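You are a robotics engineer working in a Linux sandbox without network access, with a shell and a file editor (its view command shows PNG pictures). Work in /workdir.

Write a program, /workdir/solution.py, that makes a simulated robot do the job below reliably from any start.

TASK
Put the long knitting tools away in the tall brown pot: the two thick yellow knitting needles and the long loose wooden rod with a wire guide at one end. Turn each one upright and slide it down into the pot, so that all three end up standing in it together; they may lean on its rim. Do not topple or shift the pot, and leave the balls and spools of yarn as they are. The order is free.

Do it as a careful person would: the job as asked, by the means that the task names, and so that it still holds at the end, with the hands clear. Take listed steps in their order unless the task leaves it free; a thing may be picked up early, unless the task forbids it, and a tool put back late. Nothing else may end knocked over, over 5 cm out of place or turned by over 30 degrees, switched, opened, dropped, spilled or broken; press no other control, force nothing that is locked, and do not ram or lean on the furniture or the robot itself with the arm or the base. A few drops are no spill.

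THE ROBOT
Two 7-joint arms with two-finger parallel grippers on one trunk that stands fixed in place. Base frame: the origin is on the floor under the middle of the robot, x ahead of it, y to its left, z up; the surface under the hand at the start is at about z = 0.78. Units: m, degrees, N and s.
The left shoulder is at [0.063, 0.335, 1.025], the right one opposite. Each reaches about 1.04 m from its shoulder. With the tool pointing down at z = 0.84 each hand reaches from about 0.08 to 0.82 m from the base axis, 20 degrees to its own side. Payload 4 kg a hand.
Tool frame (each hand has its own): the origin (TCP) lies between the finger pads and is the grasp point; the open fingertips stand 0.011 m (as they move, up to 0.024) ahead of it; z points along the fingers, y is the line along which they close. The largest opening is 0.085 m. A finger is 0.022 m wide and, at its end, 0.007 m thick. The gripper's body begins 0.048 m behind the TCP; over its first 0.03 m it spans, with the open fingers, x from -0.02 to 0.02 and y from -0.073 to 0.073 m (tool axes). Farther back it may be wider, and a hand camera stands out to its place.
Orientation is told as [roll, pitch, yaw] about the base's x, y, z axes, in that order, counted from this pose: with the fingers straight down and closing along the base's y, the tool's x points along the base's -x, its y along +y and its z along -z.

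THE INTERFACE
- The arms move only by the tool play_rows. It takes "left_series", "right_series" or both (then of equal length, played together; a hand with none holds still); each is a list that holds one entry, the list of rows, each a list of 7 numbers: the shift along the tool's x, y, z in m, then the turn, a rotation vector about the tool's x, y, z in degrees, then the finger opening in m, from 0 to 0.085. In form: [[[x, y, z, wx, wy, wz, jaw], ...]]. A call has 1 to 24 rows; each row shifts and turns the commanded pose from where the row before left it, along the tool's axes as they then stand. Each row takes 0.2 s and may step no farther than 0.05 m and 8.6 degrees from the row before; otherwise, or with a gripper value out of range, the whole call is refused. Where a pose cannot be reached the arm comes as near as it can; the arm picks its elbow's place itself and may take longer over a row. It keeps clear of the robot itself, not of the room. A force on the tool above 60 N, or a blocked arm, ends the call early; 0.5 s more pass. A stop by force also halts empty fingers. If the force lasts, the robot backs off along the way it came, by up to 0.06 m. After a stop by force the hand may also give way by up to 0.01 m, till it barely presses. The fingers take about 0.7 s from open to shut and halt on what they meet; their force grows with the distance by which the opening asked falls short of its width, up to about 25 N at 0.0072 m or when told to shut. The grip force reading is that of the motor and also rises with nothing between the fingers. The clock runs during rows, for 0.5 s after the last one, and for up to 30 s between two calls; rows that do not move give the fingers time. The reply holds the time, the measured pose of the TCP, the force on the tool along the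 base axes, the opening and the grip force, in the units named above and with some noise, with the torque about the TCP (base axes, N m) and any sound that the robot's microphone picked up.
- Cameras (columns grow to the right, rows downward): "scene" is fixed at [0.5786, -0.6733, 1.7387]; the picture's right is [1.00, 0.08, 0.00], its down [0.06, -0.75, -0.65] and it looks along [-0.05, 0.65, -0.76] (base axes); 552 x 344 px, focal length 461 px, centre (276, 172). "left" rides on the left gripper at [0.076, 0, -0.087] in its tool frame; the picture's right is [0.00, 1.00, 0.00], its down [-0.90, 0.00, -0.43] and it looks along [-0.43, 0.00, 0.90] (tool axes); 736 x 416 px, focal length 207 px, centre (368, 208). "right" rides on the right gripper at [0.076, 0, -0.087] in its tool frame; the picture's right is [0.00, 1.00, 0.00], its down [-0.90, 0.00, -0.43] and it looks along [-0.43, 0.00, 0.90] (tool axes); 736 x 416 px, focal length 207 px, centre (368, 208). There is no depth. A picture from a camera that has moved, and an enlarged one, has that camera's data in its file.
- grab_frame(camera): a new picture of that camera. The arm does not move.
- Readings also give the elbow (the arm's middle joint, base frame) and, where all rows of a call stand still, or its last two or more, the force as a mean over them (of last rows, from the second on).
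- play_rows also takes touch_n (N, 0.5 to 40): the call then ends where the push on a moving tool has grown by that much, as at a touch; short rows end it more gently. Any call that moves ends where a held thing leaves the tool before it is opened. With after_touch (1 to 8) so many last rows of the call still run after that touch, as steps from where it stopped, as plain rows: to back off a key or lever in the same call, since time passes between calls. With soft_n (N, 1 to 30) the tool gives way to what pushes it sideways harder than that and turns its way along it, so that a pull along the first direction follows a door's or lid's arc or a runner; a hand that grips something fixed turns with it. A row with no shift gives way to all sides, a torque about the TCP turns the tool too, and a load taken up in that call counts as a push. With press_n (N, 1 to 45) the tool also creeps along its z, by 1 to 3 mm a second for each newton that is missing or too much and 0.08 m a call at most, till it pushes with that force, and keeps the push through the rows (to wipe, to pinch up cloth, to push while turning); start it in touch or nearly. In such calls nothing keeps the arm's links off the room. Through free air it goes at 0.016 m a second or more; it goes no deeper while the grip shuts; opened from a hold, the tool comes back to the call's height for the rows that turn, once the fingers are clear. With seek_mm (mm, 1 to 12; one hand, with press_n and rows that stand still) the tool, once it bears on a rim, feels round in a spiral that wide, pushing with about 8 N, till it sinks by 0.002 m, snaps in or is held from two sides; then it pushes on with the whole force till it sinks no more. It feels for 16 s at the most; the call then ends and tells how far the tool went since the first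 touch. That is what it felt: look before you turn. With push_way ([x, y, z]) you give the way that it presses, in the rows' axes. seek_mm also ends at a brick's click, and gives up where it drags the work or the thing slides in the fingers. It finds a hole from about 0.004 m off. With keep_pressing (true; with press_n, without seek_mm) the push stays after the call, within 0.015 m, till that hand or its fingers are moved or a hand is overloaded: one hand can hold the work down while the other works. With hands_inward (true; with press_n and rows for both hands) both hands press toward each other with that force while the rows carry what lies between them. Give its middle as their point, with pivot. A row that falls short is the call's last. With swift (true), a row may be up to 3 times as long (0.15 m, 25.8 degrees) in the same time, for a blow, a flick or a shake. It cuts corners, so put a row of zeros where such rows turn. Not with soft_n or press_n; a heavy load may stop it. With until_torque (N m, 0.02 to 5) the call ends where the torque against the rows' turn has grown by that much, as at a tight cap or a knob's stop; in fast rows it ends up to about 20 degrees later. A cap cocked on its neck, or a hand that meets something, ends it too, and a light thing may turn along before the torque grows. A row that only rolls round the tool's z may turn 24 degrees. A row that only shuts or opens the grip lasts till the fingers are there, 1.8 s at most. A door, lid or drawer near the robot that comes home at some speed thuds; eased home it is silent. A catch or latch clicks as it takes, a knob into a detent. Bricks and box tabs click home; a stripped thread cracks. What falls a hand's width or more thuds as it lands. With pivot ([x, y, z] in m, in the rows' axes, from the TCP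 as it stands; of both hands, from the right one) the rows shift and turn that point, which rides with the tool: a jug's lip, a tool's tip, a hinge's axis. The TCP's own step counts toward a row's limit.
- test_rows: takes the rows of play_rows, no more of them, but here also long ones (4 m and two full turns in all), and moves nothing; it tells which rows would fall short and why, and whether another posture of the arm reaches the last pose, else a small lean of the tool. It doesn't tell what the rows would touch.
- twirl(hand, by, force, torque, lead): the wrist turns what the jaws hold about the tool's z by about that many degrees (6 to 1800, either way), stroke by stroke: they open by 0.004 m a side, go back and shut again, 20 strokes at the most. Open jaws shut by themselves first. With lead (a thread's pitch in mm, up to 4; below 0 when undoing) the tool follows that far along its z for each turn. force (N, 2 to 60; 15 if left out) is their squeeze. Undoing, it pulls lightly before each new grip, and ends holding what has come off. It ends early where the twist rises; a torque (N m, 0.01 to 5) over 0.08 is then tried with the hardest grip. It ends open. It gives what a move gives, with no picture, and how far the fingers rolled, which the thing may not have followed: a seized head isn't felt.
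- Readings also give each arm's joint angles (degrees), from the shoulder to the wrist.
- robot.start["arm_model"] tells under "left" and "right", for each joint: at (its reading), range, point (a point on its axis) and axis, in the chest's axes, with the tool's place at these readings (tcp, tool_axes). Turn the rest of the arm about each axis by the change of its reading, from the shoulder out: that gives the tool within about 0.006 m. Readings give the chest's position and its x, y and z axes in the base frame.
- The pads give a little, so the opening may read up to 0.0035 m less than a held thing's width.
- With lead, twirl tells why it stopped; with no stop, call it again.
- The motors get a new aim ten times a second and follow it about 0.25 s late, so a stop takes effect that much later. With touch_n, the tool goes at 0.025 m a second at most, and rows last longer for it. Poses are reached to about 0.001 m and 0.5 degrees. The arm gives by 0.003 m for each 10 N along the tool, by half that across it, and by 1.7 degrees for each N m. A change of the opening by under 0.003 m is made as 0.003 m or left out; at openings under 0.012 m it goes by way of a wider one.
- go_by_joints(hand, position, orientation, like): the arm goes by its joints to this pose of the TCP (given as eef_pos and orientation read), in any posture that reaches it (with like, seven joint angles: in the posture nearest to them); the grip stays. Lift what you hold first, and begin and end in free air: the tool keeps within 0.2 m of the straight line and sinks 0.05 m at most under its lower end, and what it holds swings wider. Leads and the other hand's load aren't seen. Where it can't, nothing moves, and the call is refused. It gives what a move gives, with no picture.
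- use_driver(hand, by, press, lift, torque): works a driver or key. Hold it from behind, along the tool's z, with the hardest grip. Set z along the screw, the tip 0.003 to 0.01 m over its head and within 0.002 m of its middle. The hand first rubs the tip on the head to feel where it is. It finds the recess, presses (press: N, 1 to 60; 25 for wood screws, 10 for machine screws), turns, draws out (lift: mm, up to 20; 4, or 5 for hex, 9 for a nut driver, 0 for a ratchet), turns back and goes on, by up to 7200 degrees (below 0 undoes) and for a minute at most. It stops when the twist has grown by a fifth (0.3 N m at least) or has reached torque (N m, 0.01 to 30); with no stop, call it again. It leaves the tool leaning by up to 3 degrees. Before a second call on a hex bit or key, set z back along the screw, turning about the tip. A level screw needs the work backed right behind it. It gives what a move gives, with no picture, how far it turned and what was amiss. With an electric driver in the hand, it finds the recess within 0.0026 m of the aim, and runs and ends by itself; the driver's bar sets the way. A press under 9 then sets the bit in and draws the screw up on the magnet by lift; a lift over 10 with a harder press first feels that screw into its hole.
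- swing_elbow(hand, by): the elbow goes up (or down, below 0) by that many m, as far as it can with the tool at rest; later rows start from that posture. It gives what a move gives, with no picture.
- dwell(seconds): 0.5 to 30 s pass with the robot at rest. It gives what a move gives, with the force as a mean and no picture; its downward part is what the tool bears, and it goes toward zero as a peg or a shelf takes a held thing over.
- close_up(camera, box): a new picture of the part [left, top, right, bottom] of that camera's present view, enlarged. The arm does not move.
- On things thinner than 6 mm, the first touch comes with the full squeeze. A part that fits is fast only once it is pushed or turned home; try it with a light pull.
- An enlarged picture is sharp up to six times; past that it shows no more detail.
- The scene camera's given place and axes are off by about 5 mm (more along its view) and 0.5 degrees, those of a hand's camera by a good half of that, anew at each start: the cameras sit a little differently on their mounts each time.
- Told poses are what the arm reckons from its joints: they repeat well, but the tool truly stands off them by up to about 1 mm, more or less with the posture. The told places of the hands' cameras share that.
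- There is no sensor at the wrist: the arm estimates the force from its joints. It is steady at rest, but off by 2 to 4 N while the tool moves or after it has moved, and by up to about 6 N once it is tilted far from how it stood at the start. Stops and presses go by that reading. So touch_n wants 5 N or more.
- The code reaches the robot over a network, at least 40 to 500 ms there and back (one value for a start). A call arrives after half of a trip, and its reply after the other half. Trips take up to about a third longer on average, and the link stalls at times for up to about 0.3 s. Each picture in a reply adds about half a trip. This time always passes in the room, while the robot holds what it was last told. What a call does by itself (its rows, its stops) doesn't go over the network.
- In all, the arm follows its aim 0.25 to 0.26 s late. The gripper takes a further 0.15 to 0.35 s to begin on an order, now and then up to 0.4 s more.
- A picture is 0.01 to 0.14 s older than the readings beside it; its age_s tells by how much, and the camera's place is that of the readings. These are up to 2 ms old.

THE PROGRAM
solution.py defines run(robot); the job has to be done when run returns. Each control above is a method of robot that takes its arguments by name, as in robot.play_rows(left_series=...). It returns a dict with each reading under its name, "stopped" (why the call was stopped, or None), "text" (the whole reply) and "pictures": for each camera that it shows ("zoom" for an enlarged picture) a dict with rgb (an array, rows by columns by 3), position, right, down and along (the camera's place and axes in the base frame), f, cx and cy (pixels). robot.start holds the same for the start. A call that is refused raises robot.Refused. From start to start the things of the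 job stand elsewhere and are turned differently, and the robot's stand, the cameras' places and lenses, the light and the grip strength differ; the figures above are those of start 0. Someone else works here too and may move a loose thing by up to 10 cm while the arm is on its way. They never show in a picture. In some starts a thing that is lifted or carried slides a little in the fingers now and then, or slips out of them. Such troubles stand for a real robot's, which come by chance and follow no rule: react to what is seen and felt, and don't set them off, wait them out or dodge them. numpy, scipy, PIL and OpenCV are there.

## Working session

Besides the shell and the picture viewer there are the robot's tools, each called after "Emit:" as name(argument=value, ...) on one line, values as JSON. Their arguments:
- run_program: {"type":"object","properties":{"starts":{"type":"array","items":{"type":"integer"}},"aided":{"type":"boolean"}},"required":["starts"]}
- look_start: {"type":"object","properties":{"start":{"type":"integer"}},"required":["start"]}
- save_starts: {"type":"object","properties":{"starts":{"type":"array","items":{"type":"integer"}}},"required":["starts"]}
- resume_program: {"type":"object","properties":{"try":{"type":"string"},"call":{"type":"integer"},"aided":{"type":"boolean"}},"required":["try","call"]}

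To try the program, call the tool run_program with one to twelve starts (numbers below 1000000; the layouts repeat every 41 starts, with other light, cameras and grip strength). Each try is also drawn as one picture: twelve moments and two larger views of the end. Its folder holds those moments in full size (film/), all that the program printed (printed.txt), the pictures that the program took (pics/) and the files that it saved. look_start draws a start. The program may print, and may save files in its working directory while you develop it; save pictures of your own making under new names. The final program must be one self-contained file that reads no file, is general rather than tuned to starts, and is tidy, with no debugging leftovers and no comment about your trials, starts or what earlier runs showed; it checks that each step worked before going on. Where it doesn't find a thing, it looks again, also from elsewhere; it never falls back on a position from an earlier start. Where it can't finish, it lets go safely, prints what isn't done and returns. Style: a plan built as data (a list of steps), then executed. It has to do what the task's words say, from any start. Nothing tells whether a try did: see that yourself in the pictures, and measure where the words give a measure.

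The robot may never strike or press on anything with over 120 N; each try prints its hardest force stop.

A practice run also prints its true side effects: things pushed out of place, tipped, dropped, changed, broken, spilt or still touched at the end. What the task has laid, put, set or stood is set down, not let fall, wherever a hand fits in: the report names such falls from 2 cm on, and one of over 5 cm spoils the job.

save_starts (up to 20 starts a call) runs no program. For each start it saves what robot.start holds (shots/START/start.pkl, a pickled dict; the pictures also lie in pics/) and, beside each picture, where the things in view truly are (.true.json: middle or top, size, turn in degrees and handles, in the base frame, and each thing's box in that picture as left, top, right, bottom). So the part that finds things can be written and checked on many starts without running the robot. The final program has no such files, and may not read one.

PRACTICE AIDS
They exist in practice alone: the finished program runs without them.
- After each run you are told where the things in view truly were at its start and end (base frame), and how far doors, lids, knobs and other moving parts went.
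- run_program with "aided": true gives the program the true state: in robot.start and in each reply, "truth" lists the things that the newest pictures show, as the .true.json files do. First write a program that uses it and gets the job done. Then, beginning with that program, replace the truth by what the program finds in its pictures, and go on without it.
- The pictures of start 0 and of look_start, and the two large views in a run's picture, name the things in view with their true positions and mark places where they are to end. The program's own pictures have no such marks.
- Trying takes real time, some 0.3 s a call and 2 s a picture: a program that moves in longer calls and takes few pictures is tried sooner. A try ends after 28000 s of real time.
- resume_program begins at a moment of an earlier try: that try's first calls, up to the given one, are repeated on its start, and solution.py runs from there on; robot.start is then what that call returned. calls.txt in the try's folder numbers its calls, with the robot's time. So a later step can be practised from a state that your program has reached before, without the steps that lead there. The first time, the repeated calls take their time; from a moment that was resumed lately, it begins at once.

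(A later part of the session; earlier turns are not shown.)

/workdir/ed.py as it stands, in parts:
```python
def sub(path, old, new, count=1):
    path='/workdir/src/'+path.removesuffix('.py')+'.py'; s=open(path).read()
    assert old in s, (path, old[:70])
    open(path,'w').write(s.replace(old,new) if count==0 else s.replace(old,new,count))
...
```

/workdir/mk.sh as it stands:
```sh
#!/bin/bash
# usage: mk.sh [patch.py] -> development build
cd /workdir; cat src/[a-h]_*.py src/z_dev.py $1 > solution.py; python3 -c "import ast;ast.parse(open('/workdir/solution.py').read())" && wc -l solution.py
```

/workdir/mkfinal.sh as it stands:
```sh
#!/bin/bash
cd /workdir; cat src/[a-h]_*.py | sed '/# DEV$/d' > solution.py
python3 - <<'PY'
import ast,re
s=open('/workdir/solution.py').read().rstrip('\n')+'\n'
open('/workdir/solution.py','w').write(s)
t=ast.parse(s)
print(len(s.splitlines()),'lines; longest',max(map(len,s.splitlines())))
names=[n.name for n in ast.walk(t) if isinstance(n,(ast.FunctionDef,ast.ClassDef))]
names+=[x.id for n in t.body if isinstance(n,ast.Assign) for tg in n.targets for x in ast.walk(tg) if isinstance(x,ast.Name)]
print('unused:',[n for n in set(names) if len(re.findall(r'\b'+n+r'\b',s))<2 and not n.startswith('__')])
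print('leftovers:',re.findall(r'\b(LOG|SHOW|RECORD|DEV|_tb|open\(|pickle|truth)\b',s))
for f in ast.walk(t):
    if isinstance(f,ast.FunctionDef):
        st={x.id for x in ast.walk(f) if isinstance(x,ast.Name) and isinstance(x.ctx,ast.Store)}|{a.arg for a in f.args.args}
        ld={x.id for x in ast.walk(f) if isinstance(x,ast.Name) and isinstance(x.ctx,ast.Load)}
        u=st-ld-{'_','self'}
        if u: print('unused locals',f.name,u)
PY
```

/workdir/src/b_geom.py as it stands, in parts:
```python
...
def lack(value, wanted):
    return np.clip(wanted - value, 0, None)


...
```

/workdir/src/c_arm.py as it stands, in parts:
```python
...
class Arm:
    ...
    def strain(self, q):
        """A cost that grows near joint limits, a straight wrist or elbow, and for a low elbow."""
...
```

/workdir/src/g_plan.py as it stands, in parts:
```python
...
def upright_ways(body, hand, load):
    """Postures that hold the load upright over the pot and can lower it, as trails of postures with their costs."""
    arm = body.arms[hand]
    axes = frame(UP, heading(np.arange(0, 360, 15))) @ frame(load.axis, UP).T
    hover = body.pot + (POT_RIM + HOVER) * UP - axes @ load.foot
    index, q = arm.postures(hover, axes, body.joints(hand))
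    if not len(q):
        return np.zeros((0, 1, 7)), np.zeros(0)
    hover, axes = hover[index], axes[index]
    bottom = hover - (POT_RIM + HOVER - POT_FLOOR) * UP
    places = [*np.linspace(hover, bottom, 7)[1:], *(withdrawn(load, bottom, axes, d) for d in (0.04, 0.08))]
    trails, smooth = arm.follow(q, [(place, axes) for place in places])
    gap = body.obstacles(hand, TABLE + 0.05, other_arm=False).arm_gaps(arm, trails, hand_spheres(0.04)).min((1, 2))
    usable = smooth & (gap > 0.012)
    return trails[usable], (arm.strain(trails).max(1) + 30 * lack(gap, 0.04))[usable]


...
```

```bash
cd /workdir && python3 - <<'E'
from ed import *
sub('g_plan','''    usable = smooth & (gap > 0.012)
    return trails[usable], (arm.strain(trails).max(1) + 30 * lack(gap, 0.04))[usable]
''','''    usable, slack = smooth & (gap > 0.012), np.minimum(trails - arm.low, arm.high - trails).min((1, 2))
    return trails[usable], (arm.strain(trails).max(1) + 30 * lack(gap, 0.04) + lack(slack, 12) / 4)[usable]
''')
E
grep -n "slack" src/g_plan.py; cat ed.py; cat src/d_view.py
```

```text
48:    usable, slack = smooth & (gap > 0.012), np.minimum(trails - arm.low, arm.high - trails).min((1, 2))
49:    return trails[usable], (arm.strain(trails).max(1) + 30 * lack(gap, 0.04) + lack(slack, 12) / 4)[usable]
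def sub(path, old, new, count=1):
    path='/workdir/src/'+path.removesuffix('.py')+'.py'; s=open(path).read()
    assert old in s, (path, old[:70])
    open(path,'w').write(s.replace(old,new) if count==0 else s.replace(old,new,count))
def cut(path, a, b, new):
    path='/workdir/src/'+path.removesuffix('.py')+'.py'; s=open(path).read(); i=s.index(a); j=s.index(b,i) if b else len(s)
    open(path,'w').write(s[:i]+new+s[j:])
# ---------------------------------------------------------------- pictures

class View:
    """A picture with its camera. `mount` is the correction that all pictures of that camera share."""
    COARSE = 4

    def __init__(self, picture, camera, mount, body):
        self.rgb = np.asarray(picture["rgb"])
        self.camera, self.mount = camera, mount
        self.f, self.centre = picture["f"], np.array([picture["cx"], picture["cy"]]) - 0.5
        self.told_position = np.array(picture["position"])
        self.told_axes = Rotation.from_matrix(np.array([picture[k] for k in ("right", "down", "along")]).T).as_matrix()
        self.size = np.array(self.rgb.shape[1::-1])
        self.logs = np.log(self.rgb.astype(np.float32) + 14)
        self.robot_range = self._range_to(body)
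        self.pot = None

    def _range_to(self, spheres):
        """How far each (coarse) pixel looks before it meets the robot."""
        columns, rows = (np.arange(self.COARSE / 2, n + self.COARSE / 2, self.COARSE) for n in self.size)
        rays = self.rays(np.stack(np.meshgrid(columns, rows), -1)) @ self.told_axes.T
        return range_to_spheres(self.told_position, rays, spheres)

    def pose(self, mount=None):
        mount = self.mount if mount is None else mount
        return (self.told_position + self.told_axes @ mount[:3],
                self.told_axes @ Rotation.from_rotvec(mount[3:]).as_matrix())

    @property
    def position(self):
        return self.pose()[0]

    def rays(self, pixels):
        """Directions in the camera's own axes."""
        return unit(np.concatenate([(pixels - self.centre) / self.f, np.ones_like(pixels[..., :1])], -1))

    def project(self, points):
        position, axes = self.pose()
        local = (points - position) @ axes
        return self.centre + self.f * local[..., :2] / np.maximum(local[..., 2:], 1e-4)

    def covers(self, points):
        """Which points are in the picture and not behind the robot."""
        pixels = self.project(points)
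        inside = np.all((pixels > 1) & (pixels < self.size - 2), -1)
        cell = (np.clip(pixels, 0, self.size - 1) // self.COARSE).astype(int)
        return inside & (self.robot_range[cell[..., 1], cell[..., 0]] > norm(points - self.position))

    def sees(self, points):
        return self.covers(points) & (self.pot is None or ~self._behind_pot(points))

    def _behind_pot(self, points):
        eye, sight = self.position, points - self.position
        square = np.sum(level(sight) ** 2, -1) + 1e-9
        nearest = sight @ level(self.pot - eye) / square
        chord = nearest ** 2 - (norm(level(self.pot - eye)) ** 2 - POT_OUTER ** 2) / square
        enter, leave = (nearest + side * np.sqrt(np.abs(chord)) for side in (-1, 1))
        walled = [(share > 0) & (share < 1) & (eye[2] + share * sight[..., 2] < POT_RIM - 0.002)
                  for share in (enter, leave)]
        return (chord > 0) & (walled[0] | walled[1] | (enter < 1) & (leave > 1) & (points[..., 2] < POT_RIM - 0.05))

    def sample(self, image, points):
        """The image's values at a two-dimensional array of points."""
        pixels = np.clip(self.project(points), -10, 5000).astype(np.float32)
        return cv2.remap(image, pixels, None, cv2.INTER_LINEAR, borderMode=cv2.BORDER_REPLICATE)


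def range_to_spheres(origin, rays, spheres):
    """The distance along each ray to the first sphere; spheres that touch the origin do not count."""
    offsets = (spheres[:, :3] - origin).astype(np.float32)
    beyond = norm(offsets) > spheres[:, 3] + 0.012
    offsets, radii = offsets[beyond], spheres[beyond, 3].astype(np.float32) + 0.002
    along = rays.astype(np.float32) @ offsets.T
    hit = (along > 0) & (along ** 2 > norm(offsets) ** 2 - radii ** 2)
    return np.where(hit, along - radii, np.inf).min(-1)


def in_camera(points, mount):
    """Where points of the tool frame fall in that hand's picture, as slopes from its axis."""
    axes = turn((0, 1, 0), -CAMERA_PITCH) @ turn(UP, 90)
    local = (points - CAMERA_PLACE - axes @ mount[:3]) @ axes @ Rotation.from_rotvec(mount[3:]).as_matrix()
    return local[..., :2] / local[..., 2:]


class Calibration:
    """Finds how the hand cameras sit on their mounts, from the open fingertips and from what pictures share."""
    SPREAD = np.array([0.003, 0.003, 0.006] + [np.radians(0.4)] * 3)
    PAD_OUTLINE = np.array([(10.5, 48.2, 10), (10.5, 42.2, 10), (-10.5, 42.2, 10), (-10.5, 42.2, -10)]) / 1000

    def __init__(self):
        self.mounts = {hand: np.zeros(6) for hand in HANDS}
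        self.known, self.pairs = [], []

    def add(self, view):
        free = cv2.erode(np.isinf(view.robot_range).astype(np.uint8), np.ones((5, 5), np.uint8))
        free = cv2.resize(free, tuple(view.size), interpolation=cv2.INTER_NEAREST)
        finder = cv2.SIFT_create(1500, contrastThreshold=0.02, enable_precise_upscale=True)
        spots, marks = finder.detectAndCompute(cv2.cvtColor(view.rgb, cv2.COLOR_RGB2GRAY), free)
        if len(spots) < 20:
            return
        rays = view.rays(np.array([spot.pt for spot in spots]))
        for other, other_rays, other_marks in self.known:
            if norm(view.position - other.position) < 0.04:
                continue
            matches = np.array([(a.queryIdx, a.trainIdx) for a, b in cv2.BFMatcher().knnMatch(marks, other_marks, 2)
                                if a.distance < 0.75 * b.distance], int).reshape(-1, 2)
            pair = (view, rays[matches[:, 0]], other, other_rays[matches[:, 1]])
            fitting = np.flatnonzero(np.abs(self._misses(pair, self.mounts)) < 0.035)
            if len(fitting) >= 12:
                chosen = np.random.default_rng(0).permutation(fitting)[:60]
                self.pairs.append((view, pair[1][chosen], other, pair[3][chosen]))
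        self.known.append((view, rays, marks))

    @staticmethod
    def _misses(pair, mounts):
        """The angles by which matched rays miss each other."""
        view, rays, other, other_rays = pair
        (p0, a0), (p1, a1) = view.pose(mounts[view.camera]), other.pose(mounts[other.camera])
        n0, n1 = np.cross(p1 - p0, rays @ a0.T), np.cross(p1 - p0, other_rays @ a1.T)
        return np.sum(n0 * (other_rays @ a1.T), 1) / np.sqrt(norm(n0) ** 2 + norm(n1) ** 2 + 1e-12)

    def _fingertips(self):
        """For each finger: its hand, its outline, and where the middle of that lies in the mean picture."""
        shifts = sheet((0, 0), (1, 0), (0, 1), 14, 14, 0.25).reshape(-1, 1, 2)
        for hand, side in itertools.product(HANDS, (-1, 1)):
            views = [view for view, _, _ in self.known if view.camera == hand]
            if not views:
                continue
            grey = np.mean([view.rgb.mean(-1) for view in views], 0).astype(np.float32)
            outline = self.PAD_OUTLINE * (1, side, 1)
            corners = in_camera(outline, self.mounts[hand]) * views[0].f + views[0].centre
            points = np.linspace(corners[:-1], corners[1:], 12, axis=1)[:, 2:-2].reshape(-1, 2)
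            outward = np.repeat(side * unit(np.diff(corners, axis=0))[:, ::-1] * (-1, 1), 8, 0)
            outer, inner = (cv2.remap(grey, np.float32(points + shifts + step), None, cv2.INTER_CUBIC)
                            for step in (outward, -outward))
            shift = shifts[np.argmax(np.tanh((outer - inner) / 60).sum(1)), 0]
            yield hand, outline, (corners.mean(0) + shift - views[0].centre) / views[0].f

    def solve(self):
        """Fits the mounts; matches that disagree count less and less, the fingertips always in full."""
        def misses(x):
            mounts = dict(zip(HANDS, x.reshape(2, 6) * self.SPREAD))
            matched = np.concatenate([np.zeros(0)] + [self._misses(pair, mounts) / 0.003 for pair in self.pairs])
            fingers = [(in_camera(outline, mounts[hand]).mean(0) - seen) / (0.0005, 0.002)
                       for hand, outline, seen in fingertips]
            return np.concatenate([x, 1.5 * matched / (1 + matched ** 2) ** softness, *fingers])

        x = np.concatenate([self.mounts[hand] / self.SPREAD for hand in HANDS])
        for softness in (0.25, 0.42):
            fingertips = list(self._fingertips())
            x = least_squares(misses, x, max_nfev=20).x
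            for hand, mount in zip(HANDS, x.reshape(2, 6) * self.SPREAD):
                self.mounts[hand][:] = mount
```

```bash
cd /workdir && cat src/e_find.py
```

```text
# ---------------------------------------------------------------- finding the long tools

def best_run(values):
    """The slice with the largest sum."""
    total = np.concatenate([[0], np.cumsum(values)])
    end = int(np.argmax(total - np.minimum.accumulate(total)))
    return slice(int(np.argmin(total[:end + 1])), end)


def steady_solution(rows, misses):
    """The x near 0 for which rows @ x is near the misses, with little regard for the rows that disagree."""
    weights = np.ones(len(rows))
    for _ in range(8):
        x = np.linalg.solve(rows.T * weights @ rows + np.eye(rows.shape[1]), rows.T * weights @ misses)
        weights = 1 / (1 + (rows @ x - misses) ** 2)
    return x


def hue_fit(look, logs):
    """1 for colours that a tool can have, fading to 0 for others."""
    hues = np.float32(look.hues)
    return np.clip(1 + (logs @ hues[:, :3].T - hues[:, 3]).min(-1) / 0.18, 0, 1)


def ridge_points(image, usable):
    """Middles of bright lines some four pixels wide: places, normal angles and weights."""
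    image = cv2.GaussianBlur(image, (0, 0), 0.9)
    soft = cv2.GaussianBlur(image, (0, 0), 1.5)
    xx, yy, xy = (cv2.Sobel(soft, -1, *order) for order in ((2, 0), (0, 2), (1, 1)))
    xx_wide, yy_wide, xy_wide = (cv2.GaussianBlur(part, (0, 0), 0.8) for part in (xx, yy, xy))
    angle = 0.5 * np.arctan2(-2 * xy_wide, yy_wide - xx_wide)
    bend = np.hypot(xx - yy, 2 * xy) - xx - yy
    grid = np.indices(image.shape, np.float32)[::-1].transpose(1, 2, 0)
    normal = np.stack([np.cos(angle), np.sin(angle)], -1)

    def beside(source, distance):
        return np.maximum(*(cv2.remap(source, grid + s * distance * normal, None, cv2.INTER_LINEAR) for s in (-1, 1)))

    contrast = image - beside(image, 4.0)
    chosen = usable & (contrast > 0.2) & (bend >= beside(bend, 1.0))
    return grid[chosen], angle[chosen], np.minimum(contrast[chosen], 1)


def straight_runs(places, angles, weights, shortest, count):
    """The strongest straight stretches among ridge points, as pairs of end points."""
    bins = (np.round(np.degrees(angles) * 2).astype(int)[:, None] + np.arange(-14, 15)) % 360
    theta = np.radians(bins / 2)
    cells = bins * 4000 + np.round(places[:, :1] * np.cos(theta) + places[:, 1:] * np.sin(theta)).astype(int) + 2000
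    keys, cells = np.unique(cells, return_inverse=True)
    cells, weights, runs = cells.reshape(bins.shape), weights.copy(), []
    for _ in range(count if len(places) else 0):
        votes = np.bincount(cells.ravel(), np.repeat(weights, bins.shape[1]))
        key = keys[np.argmax(np.convolve(votes, (0.6, 1, 0.6), "same"))]
        normal = heading(key // 4000 / 2)[:2]
        along = np.array([-normal[1], normal[0]])
        near = np.flatnonzero((np.abs(places @ normal - (key % 4000 - 2000)) < 1.3) & (weights > 0)
                              & (np.abs(np.sin(angles - np.radians(key // 4000 / 2))) < 0.25))
        if len(near) < 5:
            break
        steps = np.round(places[near] @ along).astype(int)
        steps -= steps.min()
        run = best_run(np.minimum(np.bincount(steps, weights[near]), 1.5) - 0.2)
        members = places[near[(steps >= run.start) & (steps < run.stop)]]
        weights[near] = 0
        if run.stop - run.start > shortest:
            middle = members.mean(0)
            direction = np.linalg.svd(members - middle, full_matrices=False)[2][0]
            spread = (members - middle) @ direction
            runs.append(middle + np.outer([spread.min(), spread.max()], direction))
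    return runs


def lines_on(view, kind, plane, count=8):
    """Lines that look like this kind of tool, as they fall on a plane (centre, two axes, two half sizes)."""
    grid, look = sheet(*plane, 0.55 * kind.radius), kind.look(plane[2])
    usable = cv2.erode(view.sees(grid).astype(np.uint8), np.ones((5, 5), np.uint8)) > 0
    logs, step_u, step_v = view.sample(view.logs, grid), grid[0, 1] - grid[0, 0], grid[1, 0] - grid[0, 0]
    usable &= hue_fit(look, cv2.blur(logs, (3, 3))) > 0.3
    return [grid[0, 0] + run[:, :1] * step_u + run[:, 1:] * step_v for tint in np.float32(look.tints)
            for run in straight_runs(*ridge_points(logs @ tint, usable), 0.05 / norm(step_u), count)]


def crossed(view, line, other_view, other_line):
    """The stretch in space that two cameras' lines have in common, or None."""
    sights = [(v.position, unit(ends - v.position)) for v, ends in ((view, line), (other_view, other_line))]
    normals = np.array([unit(np.cross(*rays)) for _, rays in sights])
    axis = np.cross(*normals)
    if norm(axis) < 0.12:
        return None
    spans = []
    for (eye, rays), (other_eye, _), normal in zip(sights, sights[::-1], normals[::-1]):
        ranges = (other_eye - eye) @ normal / (rays @ normal)
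        if ranges.min() < 0.05:
            return None
        spans.append(eye + ranges[:, None] * rays)
    ends, axis = np.vstack(spans), unit(axis)
    along = ends @ axis
    shared = min(along[:2].max(), along[2:].max()) - max(along[:2].min(), along[2:].min())
    return ends[np.argsort(along)[1:3]] if shared > 0.04 else None


def contrasts(view, kind, points, axis, offsets=(0.0,), wider=0.0):
    """How much a line stands out from both its sides, at points along it and at offsets across it."""
    look, sight = kind.look(axis), points - view.position
    across = unit(np.cross(axis, sight))[:, None]
    grid = points[:, None] + across * np.asarray(offsets)[:, None]
    side = across * (kind.radius + wider + 0.001 + 1.8 * norm(sight) / view.f)[:, None, None]
    left, core_a, core_b, right = (cv2.blur(view.sample(view.logs, grid + shift), (1, 3))
                                   for shift in (-side, -0.4 * kind.radius * across, 0.4 * kind.radius * across, side))
    core, tints = (core_a + core_b) / 2, np.float32(look.tints).T
    return np.minimum((core - left) @ tints, (core - right) @ tints).max(-1) * hue_fit(look, core)


def edges(view, kind, points, axis, offsets):
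    """How sharply the colour changes at both sides of a tool, at points along a line and at offsets across it."""
    sight = points - view.position
    across, pixel = unit(np.cross(axis, sight))[:, None], (norm(sight) / view.f)[:, None, None]
    sides = [points[:, None] + across * (offsets[:, None] + side * kind.radius) for side in (-1, 1)]
    steps = [view.sample(view.logs, side + pixel * across) - view.sample(view.logs, side - pixel * across)
             for side in sides]
    return np.sqrt(np.prod([norm(cv2.blur(step, (1, 3))) for step in steps], 0))


def apart_from(view, points, radius, others):
    """Which points do not run into other tools in this picture."""
    rays, apart = unit(points - view.position), np.ones(len(points), bool)
    for stick in others:
        spots = between(stick.foot, stick.top, 0.003) - view.position
        angles = np.sqrt(np.clip(2 - 2 * rays @ unit(spots).T, 0, None))
        apart &= (angles - (radius + stick.kind.radius) / norm(spots)).min(1) > 1.5 / view.f
    return apart


def evidence(views, kind, points, others=(), wider=0.0):
    """For points on a line: how much the pictures show a tool there, and how well they can tell (both 0 to 1)."""
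    total, count, axis = np.zeros(len(points)), np.zeros(len(points)), unit(points[-1] - points[0])
    for view in views:
        seen, sight = view.sees(points), points - view.position
        if seen.any():
            seen &= apart_from(view, points, kind.radius, others)
            shown = contrasts(view, kind, points, axis, (-0.0015, 0, 0.0015), wider).max(1)
            sideways = np.minimum(norm(np.cross(unit(sight), axis)) / 0.4, 1)
            weight = seen * (sideways * np.minimum(kind.radius * view.f / norm(sight), 2)) ** 2
            total, count = total + weight * np.clip(2 * shown - 0.3, 0, 1), count + weight
    return total / np.maximum(count, 1e-6), np.minimum(count / 3, 1)


def is_gone(views, stick, others):
    """Whether the pictures show that the tool is not at its place."""
    stick = fitted(views, stick, others)
    shown, weight = evidence(views, stick.kind, between(stick.foot, stick.top, 0.003), others)
    return (shown - 0.25) @ weight < -3


def placed(views, stick, others, play):
    """The tool slid along its line to where it is seen best, and a score that is high if it is seen to end there."""
    step, kind, beyond = 0.003, stick.kind, 20
    size, spare = round(kind.length / step) + 1, round(play / step)
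    reach = np.arange(size + 2 * (spare + beyond))
    points = stick.middle + np.outer((reach - reach.mean()) * step, stick.axis)
    shown, weight = evidence(views, kind, points, others, wider=kind.knob - kind.radius)
    gains = np.convolve(((np.minimum(shown / 0.3, 1) - 0.45) * weight)[beyond:-beyond], np.ones(size), "valid")
    first = beyond + np.argmax(gains - 0.025 * np.abs(np.arange(len(gains)) - spare))
    inside, before, after = (np.sum(shown[a:b] * weight[a:b]) / (np.sum(weight[a:b]) + 0.1 * (b - a)) for a, b in (
        (first, first + size), (first - beyond, first - 4), (first + size + 4, first + size + beyond)))
    overrun = after if stick.upright else max(before, after)
    return Stick(kind, points[first], points[first + size - 1]), inside - 0.7 * overrun


def fitted(views, stick, others=(), reach=0.006, fixed=np.zeros(3)):
    """The tool's line drawn onto the middle of what the pictures show, without a shift in the fixed direction."""
    slack = 0.01 * (np.eye(3) - np.outer(fixed, fixed))
    for _ in range(3):
        shares = np.linspace(0.02, 0.98, 100)
        points, offsets = stick.foot + np.outer(shares, stick.top - stick.foot), np.linspace(-reach, reach, 25)
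        rows, misses = [], []
        for view in views:
            seen = (view.sees(points) & apart_from(view, points, stick.kind.radius, others)).reshape(-1, 4).all(1)
            strips = contrasts(view, stick.kind, points, stick.axis, offsets).reshape(-1, 4, len(offsets)).mean(1)
            for block in np.flatnonzero(seen & (strips.max(1) > 0.25)):
                strip, share = strips[block], shares[4 * block:4 * block + 4].mean()
                peak = best_run(strip - 0.6 * strip.max())
                sight = stick.foot + share * (stick.top - stick.foot) - view.position
                trust = min(strip.max(), 1) / (0.0004 + 0.3 * norm(sight) / view.f)
                across = unit(np.cross(stick.axis, sight)) @ slack
                rows.append(trust * np.concatenate([(1 - share) * across, share * across]))
                misses.append(trust * np.average(offsets[peak], weights=strip[peak] - 0.6 * strip.max()))
        if len(rows) < 4:
            break
        shift = steady_solution(np.array(rows), np.array(misses))
        stick = Stick(stick.kind, stick.foot + slack @ shift[:3], stick.top + slack @ shift[3:])
        reach = max(0.7 * reach, 1.2 * stick.kind.radius)
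    return stick


def pivoted(views, stick, others, fixed):
    """A held tool, turned between the pads to where it is seen. The rod's shading is uneven, so its edges count."""
    if stick.kind is NEEDLE:
        return fitted(views, stick, others, 0.015, fixed)
    step, free, shares = 0.0005, unit(np.cross(stick.axis, fixed)), np.linspace(0.02, 0.98, 100)
    points = stick.foot + np.outer(shares, stick.top - stick.foot)
    shifts = sheet((0, 0), *np.eye(2), 0.025, 0.008, step)
    total = -20 * norm(shifts)
    for view in views:
        seen = view.sees(points) & apart_from(view, points, stick.kind.radius, others)
        strips = np.tanh(4 * edges(view, stick.kind, points, stick.axis, step * np.arange(-50, 51)))
        across = unit(np.cross(stick.axis, stick.middle - view.position)) @ free
        columns = np.round(shifts @ (1 - shares, shares) * across / step).astype(int) + 50
        total += strips[np.arange(len(points)), columns] @ seen
    foot, top = shifts.reshape(-1, 2)[np.argmax(total)]
    return Stick(stick.kind, stick.foot + foot * free, stick.top + top * free)


def find_sticks(views, kind, wanted, others, hints, plane_for, settled, play, fixed=np.zeros(3)):
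    """Up to `wanted` tools of a kind that several pictures agree on. `settled` turns a line into a tool where one
    can be, else into None; `play` is how far along its line that tool may still be off."""
    def rated(guess, known):
        stick = settled(fitted(views, guess, known, fixed=fixed))
        stick, score = placed(views, stick, known, min(play, 0.06)) if stick else (guess, 0)
        return stick, score - stick.least

    def fresh(candidates, known):
        return [guess for guess in candidates if not any(stick.runs_along(guess) for stick in known)]

    lines = [(view, line) for view in views for line in lines_on(view, kind, plane_for(view))]
    spans = [crossed(*a, *b) for a, b in itertools.combinations(lines, 2) if a[0] is not b[0]]
    guesses = [Stick(kind, *span) for span in spans if span is not None]
    guesses += [fitted(views, hint, others, 0.012, fixed) for hint in hints]
    guesses = [placed(views, guess, (), play) for guess in map(settled, guesses) if guess]
    shortlist, found = [], []
    for guess, _ in sorted(guesses, key=lambda guess: -guess[1]):
        shortlist += fresh([guess], [*others, *shortlist]) if len(shortlist) < 14 else []
    shortlist = [rated(guess, others)[0] for guess in shortlist]
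    while len(found) <= wanted:
        known = [*others, *found]
        best = sorted(fresh(shortlist, known), key=lambda guess: -placed(views, guess, known, 0.03)[1])[:2]
        stick, excess = max((rated(guess, known) for guess in best), key=lambda pair: pair[1], default=(None, 0))
        if excess <= 0:
            break
        found.append(stick)
    while found:
        excesses = np.zeros(len(found))
        for index, stick in enumerate(found):
            found[index], excesses[index] = rated(stick, [*others, *found[:index], *found[index + 1:]])
        LOG(kind.name, "guesses", len(guesses), "excess", np.round(excesses, 2))  # DEV
        if len(found) <= wanted and excesses.min() > 0:
            break
        del found[excesses.argmin()]
    return found


def point_mark(view, stick, patch):
    """About 1 if the yellow at the needle's top is slim like its point, about 0 if it is wide like its knob."""
    shaft, yellow = np.linspace(stick.top, stick.foot, 60), np.float32(NEEDLE.lying.hues[0][:3])
    colours = view.sample(view.logs, shaft[view.sees(shaft), None])
    share = patch[4:13, 7:24] @ yellow / max(np.percentile(colours @ yellow, 80), 0.3)
    return 1 - 1.5 * np.clip((share - 0.5) / 0.3, 0, 1).mean()


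def cap_mark(view, stick, patch):
    """About 1 if the rod's top has a spot that is bluer than its surroundings and paler than the wood."""
    shaft, patch = np.linspace(stick.top, stick.foot, 60), cv2.blur(patch, (3, 3))
    colours = view.sample(view.logs, shaft[view.sees(shaft), None])
    blue, warmth = patch[..., 2], patch[8, 10:28, 0] - patch[8, 10:28, 2]
    spot = blue[8, 10:28] - np.maximum.reduce([blue[1, 10:28], blue[15, 10:28], blue[8, 20:38]])
    return np.clip(3 * np.minimum(spot, 2 * (np.median(colours[..., 0] - colours[..., 2]) - warmth)).max(), 0, 1)


def top_mark(views, stick):
    """How much the tool's top looks as a top should, from 0 to 1; a half if it is not in view."""
    marks, weights = [0.5], [1e-6]
    for view in views:
        if view.sees(stick.top + np.outer((-0.03, 0, 0.012), stick.axis)).all():
            across = unit(np.cross(stick.axis, stick.top - view.position))
            patch = view.sample(view.logs, sheet(stick.top, stick.axis, across, 0.044, 0.017, 0.002))
            marks.append((cap_mark if stick.kind is ROD else point_mark)(view, stick, patch))
            weights.append((view.f / norm(stick.top - view.position)) ** 2)
    return np.average(marks, weights=weights)


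def footed(views, stick, margin=0.0):
    """The tool, turned round if its foot looks more like a top than its top does, by a margin."""
    LOG("marks", round(top_mark(views, stick), 2), round(top_mark(views, stick.reversed()), 2))  # DEV
    return stick.reversed() if top_mark(views, stick.reversed()) > top_mark(views, stick) + margin else stick


BENCH = ((0.62, 0.0, TABLE + 0.03), heading(0), heading(90), 0.55, 0.6)


def facing(centre, half_width, half_height):
    """For each view, the upright plane through a place that faces its camera."""
    return lambda view: (centre, unit(np.cross(UP, centre - view.position)), UP, half_width, half_height)


def find_lying(views, kind, wanted, others, hints=(), plane=BENCH):
    """Tools that lie about. Wooden edges look much like the rod, so that has to show its cap as well."""
    def settled(stick):
        low, high = sorted((stick.foot[2], stick.top[2]))
        return stick if TABLE - 0.015 < low < CLUTTER and high < POT_RIM + 0.06 and not stick.upright else None

    def capped(stick):
        return placed(views, stick, others, 0)[1] + top_mark(views, footed(views, stick)) > 1.3

    found = find_sticks(views, kind, wanted + 2 * (kind is ROD), others, hints, lambda view: plane, settled, 0.3)
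    return [stick for stick in found if kind is NEEDLE or capped(stick)][:wanted]


def find_standing(views, kind, wanted, others, hints, pot):
    def settled(line):
        if abs(line.axis[2]) < 0.87 or norm(level(line.at_height(POT_RIM) - pot)) > POT_OUTER + 0.005:
            return None
        seen, foot = line.at_height(POT_RIM + 0.06), line.at_height(POT_FLOOR)
        foot -= unit(level(foot - pot)) * lack(POT_INNER, norm(level(foot - pot)))
        return Stick(kind, foot, seen).slid(foot, 0)

    plane_for = facing(pot + (POT_RIM + 0.08) * UP, 0.17, 0.14)
    return find_sticks(views, kind, wanted, others, hints, plane_for, settled, 0.018)


def find_held(views, expected, position, axes, others):
    """The tool in the hand with this pose, or None. The rod's cap keeps it from sliding far."""
    def gripped(line):
        return line.pinched(position, axes).towards(expected.axis).slid(position, below)

    def settled(line):
        stick = gripped(line)
        return stick if stick.axis @ expected.axis > 0.7 and stick.distance(position) < 0.03 else None

    below, plane_for = (position - expected.foot) @ expected.axis, facing(expected.middle, 0.3, 0.25)
    for stick in find_sticks(views, expected.kind, 1, others, [expected], plane_for, settled, 0.03, axes[:, 1]):
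        stick = pivoted(views, gripped(stick) if stick.kind is ROD else stick, others, axes[:, 1])
        if placed(views, stick, others, 0)[1] > 0.55:
            return stick
    return None


# ---------------------------------------------------------------- finding the pot and the things around

def mouth_match(views, grid, step):
    """For a grid at the rim's height: how much each place looks like the middle of a dark mouth with a light rim."""
    total, count = np.zeros(grid.shape[:2]), np.zeros(grid.shape[:2])
    for view in views:
        logs, seen = cv2.blur(view.sample(view.logs, grid), (2, 2)), view.covers(grid)
        light, brown = logs[..., 1], logs[..., 0] > logs[..., 2]
        for spoke in heading(np.arange(0, 360, 15))[:, :2]:
            inner, outer = (np.round(-r * spoke[::-1] / step).astype(int) for r in (0.035, 0.043))
            both = np.roll(seen, inner, (0, 1)) & np.roll(seen, outer, (0, 1))
            rise = np.roll(light, outer, (0, 1)) - np.roll(light, inner, (0, 1))
            total += both * np.roll(brown, inner, (0, 1)) * np.clip(rise / 0.3, -1, 1)
            count += both
    return total / (count + 8)


def outline_match(views, pots):
    """For places of the pot's axis: how well its two sides and its rim's two circles fall on edges in the pictures."""
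    spokes, total, count = heading(np.arange(0, 360, 15)), 0, 0
    rims = pots[:, None] + POT_RIM * UP + np.vstack([POT_INNER * spokes, POT_OUTER * spokes])
    wall = pots[:, None] + np.outer(np.linspace(TABLE + 0.03, POT_RIM - 0.01, 12), UP)
    ways = np.vstack([np.tile(np.cross(UP, spokes), (2, 1)), np.tile(UP, (24, 1))])
    for view in views:
        aside = 1.01 * POT_OUTER * unit(np.cross(UP, wall - view.position))
        points = np.concatenate([rims, wall - aside, wall + aside], 1)
        sight, seen = points - view.position, view.covers(points)
        pixel = unit(np.cross(ways, sight)) * norm(sight)[..., None] / view.f
        steps = norm(view.sample(view.logs, points + pixel) - view.sample(view.logs, points - pixel))
        total, count = total + np.sum(np.tanh(3 * steps) * seen, 1), count + seen.sum(1)
    return total / (count + 8)


def find_pot(views, last=None):
    """The place of the pot's axis, near where it was last or anywhere on the bench, or None."""
    centre, half, least = (BENCH[0], 0.55, 1.8) if last is None else (last, 0.18, 1.5)
    step, inner = 0.002, np.s_[24:-24, 24:-24]
    grid = sheet(level(centre) + POT_RIM * UP, heading(0), heading(90), half, half, step)
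    mouths, places = mouth_match(views, grid, step)[inner].ravel(), level(grid[inner].reshape(-1, 3))
    best = np.argsort(-mouths)[:1500]
    places, scores = places[best], mouths[best] + 2 * outline_match(views, places[best])
    LOG("pot score", scores.max())  # DEV
    if scores.max() < least:
        return None
    near = norm(places - places[np.argmax(scores)]) < 0.005
    return np.average(places[near], 0, np.exp(15 * scores[near]))


def stereo_points(first, second, sticks):
    """The surface points that two pictures, taken side by side, agree on, without those of the given tools."""
    if (second.position - first.position) @ first.told_axes[:, 0] < 0:
        first, second = second, first
    base = second.position - first.position
    axes = frame(np.cross(base, first.told_axes[:, 1]), base)
    pixels = np.indices(first.size[::-1])[::-1].transpose(1, 2, 0)
    rays = first.rays(pixels.astype(float))
    rays = rays / rays[..., 2:] @ axes.T
    matcher = cv2.StereoSGBM_create(0, 96, 5, P1=600, P2=2400, disp12MaxDiff=1, uniquenessRatio=12,
                                    speckleWindowSize=120, speckleRange=1)
    shifts = matcher.compute(*(view.sample(view.rgb, view.position + rays) for view in (first, second))) / 16
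    points = first.position + rays[shifts > 8] * (first.f * norm(base) / shifts[shifts > 8])[:, None]
    points = points[first.sees(points) & second.sees(points) & (points[:, 2] > TABLE - 0.02)]
    points = points[np.unique(np.round(points / 0.003), axis=0, return_index=True)[1]]
    return points[apart_from(first, points, 0.004, sticks) & apart_from(second, points, 0.004, sticks)]


def surface_near(views, spot, sticks):
    """Points of the surfaces around a spot, from three pictures in a row; two pairs have to agree."""
    clouds = [stereo_points(a, b, sticks) for a, b in zip(views, views[1:])]
    clouds = [cloud[norm(cloud - spot) < 0.25] for cloud in clouds]
    kept = [np.zeros((0, 3))]
    for cloud, check, blind in zip(clouds, clouds[::-1], (views[2], views[0])):
        if len(cloud) and len(check):
            confirmed = cKDTree(check).query(cloud)[0] < 0.008
            kept.append(cloud[confirmed | (~blind.sees(cloud) & (cloud[:, 2] < CLUTTER))])
    return np.vstack(kept)


def rested(stick, ground):
    """The tool, with an end that seems sunk into the ground raised onto it."""
    def rest(end):
        heights = ground[norm(ground - end) < 0.04, 2]
        sunk = lack(end[2], np.median(heights) + stick.kind.radius) if len(heights) > 100 else 0.0
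        return end + min(sunk, 0.008) * UP

    return Stick(stick.kind, rest(stick.foot), rest(stick.top))
```

```bash
cd /workdir && ./mkfinal.sh && ./mk.sh
```

```text
1783 lines; longest 120
unused: []
leftovers: []
1836 solution.py
```

Emit:
run_program(starts=[287,290,292,294,296,299,302,305,307,310,313,316])

```text
start 287: the program ran to its end; ended at 377 s after 196 calls; force stops 0; side effects: none; picture: runs/025_start287/film.png
truly, at the start (base frame, m): thick knitting needle middle [0.864, 0.018, 0.862], turned 137.0 degrees; needle pot middle [0.44, -0.16, 0.88], turned -90.0 degrees; thick knitting needle middle [0.837, -0.003, 0.844], turned -48.0 degrees; thread-guide mast middle [0.326, 0.084, 0.785], turned -65.0 degrees; ball of ladder ribbon middle [0.613, 0.104, 0.833], turned 75.0 degrees
truly, at the end (base frame, m): thick knitting needle middle [0.472, -0.175, 0.98], turned -52.0 degrees; needle pot middle [0.44, -0.16, 0.88], turned -90.0 degrees; thick knitting needle middle [0.422, -0.19, 0.978], turned 46.0 degrees; thread-guide mast middle [0.424, -0.134, 0.941], turned -5.0 degrees; lever of the button press middle [0.543, 0.732, 1.087], turned to -0.0 degrees (shut 0.0, open 62.0)
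truly, parts that move: kitchen scale tare button slides from 0 (shut) to 2 (open) mm: -0 at the start, -0 to -0 on the way, -0 at the end; lever of the button press turns from 0 (shut) to 62 (open) degrees: -0 at the start, -0 to -0 on the way, -0 at the end
All three tools stand in the pot.

start 290: the program ran to its end; ended at 371 s after 193 calls; force stops 0; side effects: none; picture: runs/025_start290/film.png
truly, at the start (base frame, m): thick knitting needle middle [0.864, 0.018, 0.862], turned 137.0 degrees; needle pot middle [0.44, -0.16, 0.88], turned -90.0 degrees; thick knitting needle middle [0.837, -0.003, 0.844], turned -48.0 degrees; thread-guide mast middle [0.326, 0.084, 0.785], turned -65.0 degrees; ball of ladder ribbon middle [0.613, 0.104, 0.833], turned 75.0 degrees
truly, at the end (base frame, m): thick knitting needle middle [0.474, -0.17, 0.979], turned -112.0 degrees; needle pot middle [0.44, -0.16, 0.88], turned -90.0 degrees; thick knitting needle middle [0.448, -0.192, 0.975], turned 54.0 degrees; thread-guide mast middle [0.417, -0.137, 0.942], turned -6.0 degrees; lever of the button press middle [0.543, 0.732, 1.087], turned to -0.0 degrees (shut 0.0, open 62.0)
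truly, parts that move: kitchen scale tare button slides from 0 (shut) to 2 (open) mm: -0 at the start, -0 to -0 on the way, -0 at the end; lever of the button press turns from 0 (shut) to 62 (open) degrees: -0 at the start, -0 to -0 on the way, -0 at the end
All three tools stand in the pot.

start 292: the program ran to its end; ended at 457 s after 243 calls; force stops 0; side effects: none; picture: runs/025_start292/film.png
truly, at the start (base frame, m): thick knitting needle middle [0.864, 0.018, 0.862], turned 137.0 degrees; needle pot middle [0.44, -0.16, 0.88], turned -90.0 degrees; thick knitting needle middle [0.837, -0.003, 0.844], turned -48.0 degrees; thread-guide mast middle [0.326, 0.084, 0.785], turned -65.0 degrees; ball of ladder ribbon middle [0.613, 0.104, 0.833], turned 75.0 degrees
truly, at the end (base frame, m): thick knitting needle middle [0.468, -0.183, 0.98], turned -46.0 degrees; needle pot middle [0.44, -0.16, 0.88], turned -90.0 degrees; thick knitting needle middle [0.44, -0.194, 0.975], turned 68.0 degrees; thread-guide mast middle [0.455, -0.135, 0.941], turned -77.0 degrees; lever of the button press middle [0.543, 0.732, 1.087], turned to -0.0 degrees (shut 0.0, open 62.0)
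truly, parts that move: kitchen scale tare button slides from 0 (shut) to 2 (open) mm: -0 at the start, -0 to -0 on the way, -0 at the end; lever of the button press turns from 0 (shut) to 62 (open) degrees: -0 at the start, -0 to -0 on the way, -0 at the end
Setback: the fingers did not close on the wooden rod.
All three tools stand in the pot.

start 294: the program ran to its end; ended at 343 s after 193 calls; force stops 0; side effects: none; picture: runs/025_start294/film.png
truly, at the start (base frame, m): thick knitting needle middle [0.864, 0.018, 0.862], turned 137.0 degrees; needle pot middle [0.44, -0.16, 0.88], turned -90.0 degrees; thick knitting needle middle [0.837, -0.003, 0.844], turned -48.0 degrees; thread-guide mast middle [0.326, 0.084, 0.785], turned -65.0 degrees; ball of ladder ribbon middle [0.613, 0.104, 0.833], turned 75.0 degrees
truly, at the end (base frame, m): thick knitting needle middle [0.474, -0.169, 0.979], turned -114.0 degrees; needle pot middle [0.44, -0.16, 0.88], turned -90.0 degrees; thick knitting needle middle [0.424, -0.192, 0.979], turned 55.0 degrees; thread-guide mast middle [0.417, -0.143, 0.939], turned 10.0 degrees; lever of the button press middle [0.543, 0.732, 1.087], turned to -0.0 degrees (shut 0.0, open 62.0)
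truly, parts that move: kitchen scale tare button slides from 0 (shut) to 2 (open) mm: -0 at the start, -0 to -0 on the way, -0 at the end; lever of the button press turns from 0 (shut) to 62 (open) degrees: -0 at the start, -0 to -0 on the way, -0 at the end
All three tools stand in the pot.

start 296: the program ran to its end; ended at 377 s after 198 calls; force stops 0; side effects: none; picture: runs/025_start296/film.png
truly, at the start (base frame, m): thick knitting needle middle [0.864, -0.082, 0.862], turned 137.0 degrees; needle pot middle [0.44, -0.26, 0.88], turned -90.0 degrees; thick knitting needle middle [0.837, -0.103, 0.844], turned -48.0 degrees; thread-guide mast middle [0.326, -0.016, 0.785], turned -65.0 degrees; ball of ladder ribbon middle [0.613, 0.004, 0.833], turned 75.0 degrees
truly, at the end (base frame, m): thick knitting needle middle [0.475, -0.262, 0.98], turned -140.0 degrees; needle pot middle [0.44, -0.26, 0.88], turned -90.0 degrees; thick knitting needle middle [0.444, -0.295, 0.977], turned 50.0 degrees; thread-guide mast middle [0.433, -0.241, 0.943], turned 53.0 degrees; lever of the button press middle [0.543, 0.632, 1.087], turned to -0.0 degrees (shut 0.0, open 62.0); ram of the button press middle [0.6, 0.655, 0.961], slid to 0.0 (shut 0.0, open 0.048)
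truly, parts that move: row key of the counter slides from 0 (shut) to 2 (open) mm: -0 at the start, -0 to -0 on the way, -0 at the end; lever of the button press turns from 0 (shut) to 62 (open) degrees: -0 at the start, -0 to -0 on the way, -0 at the end; ram of the button press slides from 0 (shut) to 48 (open) mm: 0 at the start, 0 to 0 on the way, 0 at the end; kitchen scale tare button slides from 0 (shut) to 2 (open) mm: -0 at the start, -0 to -0 on the way, -0 at the end
All three tools stand in the pot.

start 299: the program ran to its end; ended at 360 s after 198 calls; force stops 0; side effects: none; picture: runs/025_start299/film.png
truly, at the start (base frame, m): thick knitting needle middle [0.864, -0.032, 0.862], turned 137.0 degrees; needle pot middle [0.44, -0.21, 0.88], turned -90.0 degrees; thick knitting needle middle [0.837, -0.053, 0.844], turned -48.0 degrees; thread-guide mast middle [0.326, 0.034, 0.785], turned -65.0 degrees; ball of ladder ribbon middle [0.613, 0.054, 0.833], turned 75.0 degrees
truly, at the end (base frame, m): thick knitting needle middle [0.456, -0.243, 0.98], turned -51.0 degrees; needle pot middle [0.44, -0.21, 0.88], turned -90.0 degrees; thick knitting needle middle [0.404, -0.207, 0.981], turned 48.0 degrees; thread-guide mast middle [0.437, -0.183, 0.94], turned -20.0 degrees
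truly, parts that move: kitchen scale tare button slides from 0 (shut) to 2 (open) mm: -0 at the start, -0 to -0 on the way, -0 at the end; lever of the button press turns from 0 (shut) to 62 (open) degrees: -0 at the start, -0 to -0 on the way, -0 at the end; ram of the button press slides from 0 (shut) to 48 (open) mm: 0 at the start, 0 to 0 on the way, 0 at the end
All three tools stand in the pot.

start 302: the program ran to its end; ended at 405 s after 193 calls; force stops 0; side effects: none; picture: runs/025_start302/film.png
truly, at the start (base frame, m): thick knitting needle middle [0.864, 0.018, 0.862], turned 137.0 degrees; needle pot middle [0.44, -0.16, 0.88], turned -90.0 degrees; thick knitting needle middle [0.837, -0.003, 0.844], turned -48.0 degrees; thread-guide mast middle [0.326, 0.084, 0.785], turned -65.0 degrees; ball of ladder ribbon middle [0.613, 0.104, 0.833], turned 75.0 degrees
truly, at the end (base frame, m): thick knitting needle middle [0.471, -0.176, 0.979], turned -112.0 degrees; needle pot middle [0.44, -0.16, 0.88], turned -90.0 degrees; thick knitting needle middle [0.441, -0.195, 0.978], turned 62.0 degrees; thread-guide mast middle [0.412, -0.151, 0.938], turned 6.0 degrees
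truly, parts that move: kitchen scale tare button slides from 0 (shut) to 2 (open) mm: -0 at the start, -0 to -0 on the way, -0 at the end; lever of the button press turns from 0 (shut) to 62 (open) degrees: -0 at the start, -0 to -0 on the way, -0 at the end
All three tools stand in the pot.

start 305: the program ran to its end; ended at 341 s after 194 calls; force stops 0; side effects: none; picture: runs/025_start305/film.png
truly, at the start (base frame, m): thick knitting needle middle [0.864, 0.018, 0.862], turned 137.0 degrees; needle pot middle [0.44, -0.16, 0.88], turned -90.0 degrees; thick knitting needle middle [0.837, -0.003, 0.844], turned -48.0 degrees; thread-guide mast middle [0.326, 0.084, 0.785], turned -65.0 degrees; ball of ladder ribbon middle [0.613, 0.104, 0.833], turned 75.0 degrees
truly, at the end (base frame, m): thick knitting needle middle [0.473, -0.173, 0.979], turned -112.0 degrees; needle pot middle [0.44, -0.16, 0.88], turned -90.0 degrees; thick knitting needle middle [0.451, -0.192, 0.975], turned 62.0 degrees; thread-guide mast middle [0.413, -0.148, 0.939], turned 7.0 degrees
truly, parts that move: kitchen scale tare button slides from 0 (shut) to 2 (open) mm: -0 at the start, -0 to -0 on the way, -0 at the end; lever of the button press turns from 0 (shut) to 62 (open) degrees: -0 at the start, -0 to -0 on the way, -0 at the end
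All three tools stand in the pot.

start 307: the program ran to its end; ended at 382 s after 192 calls; force stops 0; side effects: none; picture: runs/025_start307/film.png
truly, at the start (base frame, m): thick knitting needle middle [0.864, 0.068, 0.862], turned 137.0 degrees; needle pot middle [0.44, -0.11, 0.88], turned -90.0 degrees; thick knitting needle middle [0.837, 0.047, 0.844], turned -48.0 degrees; thread-guide mast middle [0.326, 0.134, 0.785], turned -65.0 degrees
truly, at the end (base frame, m): thick knitting needle middle [0.473, -0.123, 0.98], turned -112.0 degrees; needle pot middle [0.44, -0.11, 0.88], turned -90.0 degrees; thick knitting needle middle [0.414, -0.133, 0.978], turned 69.0 degrees; thread-guide mast middle [0.426, -0.087, 0.94], turned 6.0 degrees; lever of the button press middle [0.543, 0.782, 1.087], turned to -0.0 degrees (shut 0.0, open 62.0)
truly, parts that move: kitchen scale tare button slides from 0 (shut) to 2 (open) mm: -0 at the start, -0 to -0 on the way, -0 at the end; lever of the button press turns from 0 (shut) to 62 (open) degrees: -0 at the start, -0 to -0 on the way, -0 at the end
All three tools stand in the pot.

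start 310: the program ran to its end; ended at 808 s after 449 calls; force stops 0; side effects: none; picture: runs/025_start310/film.png
truly, at the start (base frame, m): thick knitting needle middle [0.864, 0.018, 0.862], turned 137.0 degrees; needle pot middle [0.44, -0.16, 0.88], turned -90.0 degrees; thick knitting needle middle [0.837, -0.003, 0.844], turned -48.0 degrees; thread-guide mast middle [0.326, 0.084, 0.785], turned -65.0 degrees
truly, at the end (base frame, m): thick knitting needle middle [0.475, -0.163, 0.979], turned -109.0 degrees; needle pot middle [0.44, -0.16, 0.88], turned -90.0 degrees; thick knitting needle middle [0.44, -0.194, 0.975], turned 58.0 degrees; thread-guide mast middle [0.333, 0.071, 0.793], turned -64.0 degrees
truly, parts that move: kitchen scale tare button slides from 0 (shut) to 2 (open) mm: -0 at the start, -0 to -0 on the way, -0 at the end; lever of the button press turns from 0 (shut) to 62 (open) degrees: -0 at the start, -0 to -0 on the way, -0 at the end
Setback: the fingers did not close on the wooden rod.
Setback: the pot was not found.
Setback: no grasp on the wooden rod was found.
Setback: the fingers did not close on the wooden rod.
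Setback: the pot was not found.
Setback: the pot was not found.
REFUSED left [ -9.3517  37.7738 -13.697   76.3558 -53.7001  94.1854  50.3347] [ -2.7034  64.3477 -23.8941  66.7117 -65.2002  98.3707  33.1695]
REFUSED left [ -6.0275  51.0607 -18.7956  71.5337 -59.4502  96.278   41.7521] [ -2.7034  64.3477 -23.8941  66.7117 -65.2002  98.3707  33.1695]
Setback: no grasp on the wooden rod was found.
Setback: the pot was not found.
Setback: the pot was not found.
REFUSED left [-14.1186  26.8432  -7.9164  89.701  -57.7111  92.5911  32.9074] [ -3.2373  56.8863 -17.1329  83.402  -73.1222  94.7822  44.6148]
REFUSED left [ -8.6779  41.8647 -12.5247  86.5515 -65.4167  93.6866  38.7611] [ -3.2373  56.8863 -17.1329  83.402  -73.1222  94.7822  44.6148]
Setback: no grasp on the wooden rod was found.
Setback: the pot was not found.
Setback: the pot was not found.
Not done: a wooden rod is not in the pot.

start 313: the program ran to its end; ended at 372 s after 194 calls; force stops 0; side effects: none; picture: runs/025_start313/film.png
truly, at the start (base frame, m): thick knitting needle middle [0.864, 0.018, 0.862], turned 137.0 degrees; needle pot middle [0.44, -0.16, 0.88], turned -90.0 degrees; thick knitting needle middle [0.837, -0.003, 0.844], turned -48.0 degrees; thread-guide mast middle [0.326, 0.084, 0.785], turned -65.0 degrees
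truly, at the end (base frame, m): thick knitting needle middle [0.475, -0.168, 0.98], turned -116.0 degrees; needle pot middle [0.44, -0.16, 0.88], turned -90.0 degrees; thick knitting needle middle [0.441, -0.194, 0.975], turned 52.0 degrees; thread-guide mast middle [0.416, -0.142, 0.94], turned 9.0 degrees; lever of the button press middle [0.543, 0.732, 1.087], turned to -0.0 degrees (shut 0.0, open 62.0)
truly, parts that move: kitchen scale tare button slides from 0 (shut) to 2 (open) mm: -0 at the start, -0 to -0 on the way, -0 at the end; lever of the button press turns from 0 (shut) to 62 (open) degrees: -0 at the start, -0 to -0 on the way, -0 at the end
All three tools stand in the pot.

start 316: the program ran to its end; ended at 357 s after 195 calls; force stops 0; side effects: none; picture: runs/025_start316/film.png
truly, at the start (base frame, m): thick knitting needle middle [0.914, -0.032, 0.862], turned 137.0 degrees; needle pot middle [0.49, -0.21, 0.88], turned -90.0 degrees; thick knitting needle middle [0.887, -0.053, 0.844], turned -48.0 degrees; thread-guide mast middle [0.376, 0.034, 0.785], turned -65.0 degrees
truly, at the end (base frame, m): thick knitting needle middle [0.523, -0.224, 0.98], turned -126.0 degrees; needle pot middle [0.49, -0.21, 0.88], turned -90.0 degrees; thick knitting needle middle [0.465, -0.235, 0.979], turned 68.0 degrees; thread-guide mast middle [0.465, -0.197, 0.94], turned 25.0 degrees
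truly, parts that move: ram of the button press slides from 0 (shut) to 48 (open) mm: 0 at the start, 0 to 0 on the way, 0 at the end; kitchen scale tare button slides from 0 (shut) to 2 (open) mm: -0 at the start, -0 to -0 on the way, -0 at the end; lever of the button press turns from 0 (shut) to 62 (open) degrees: -0 at the start, -0 to -0 on the way, -0 at the end
All three tools stand in the pot.
```

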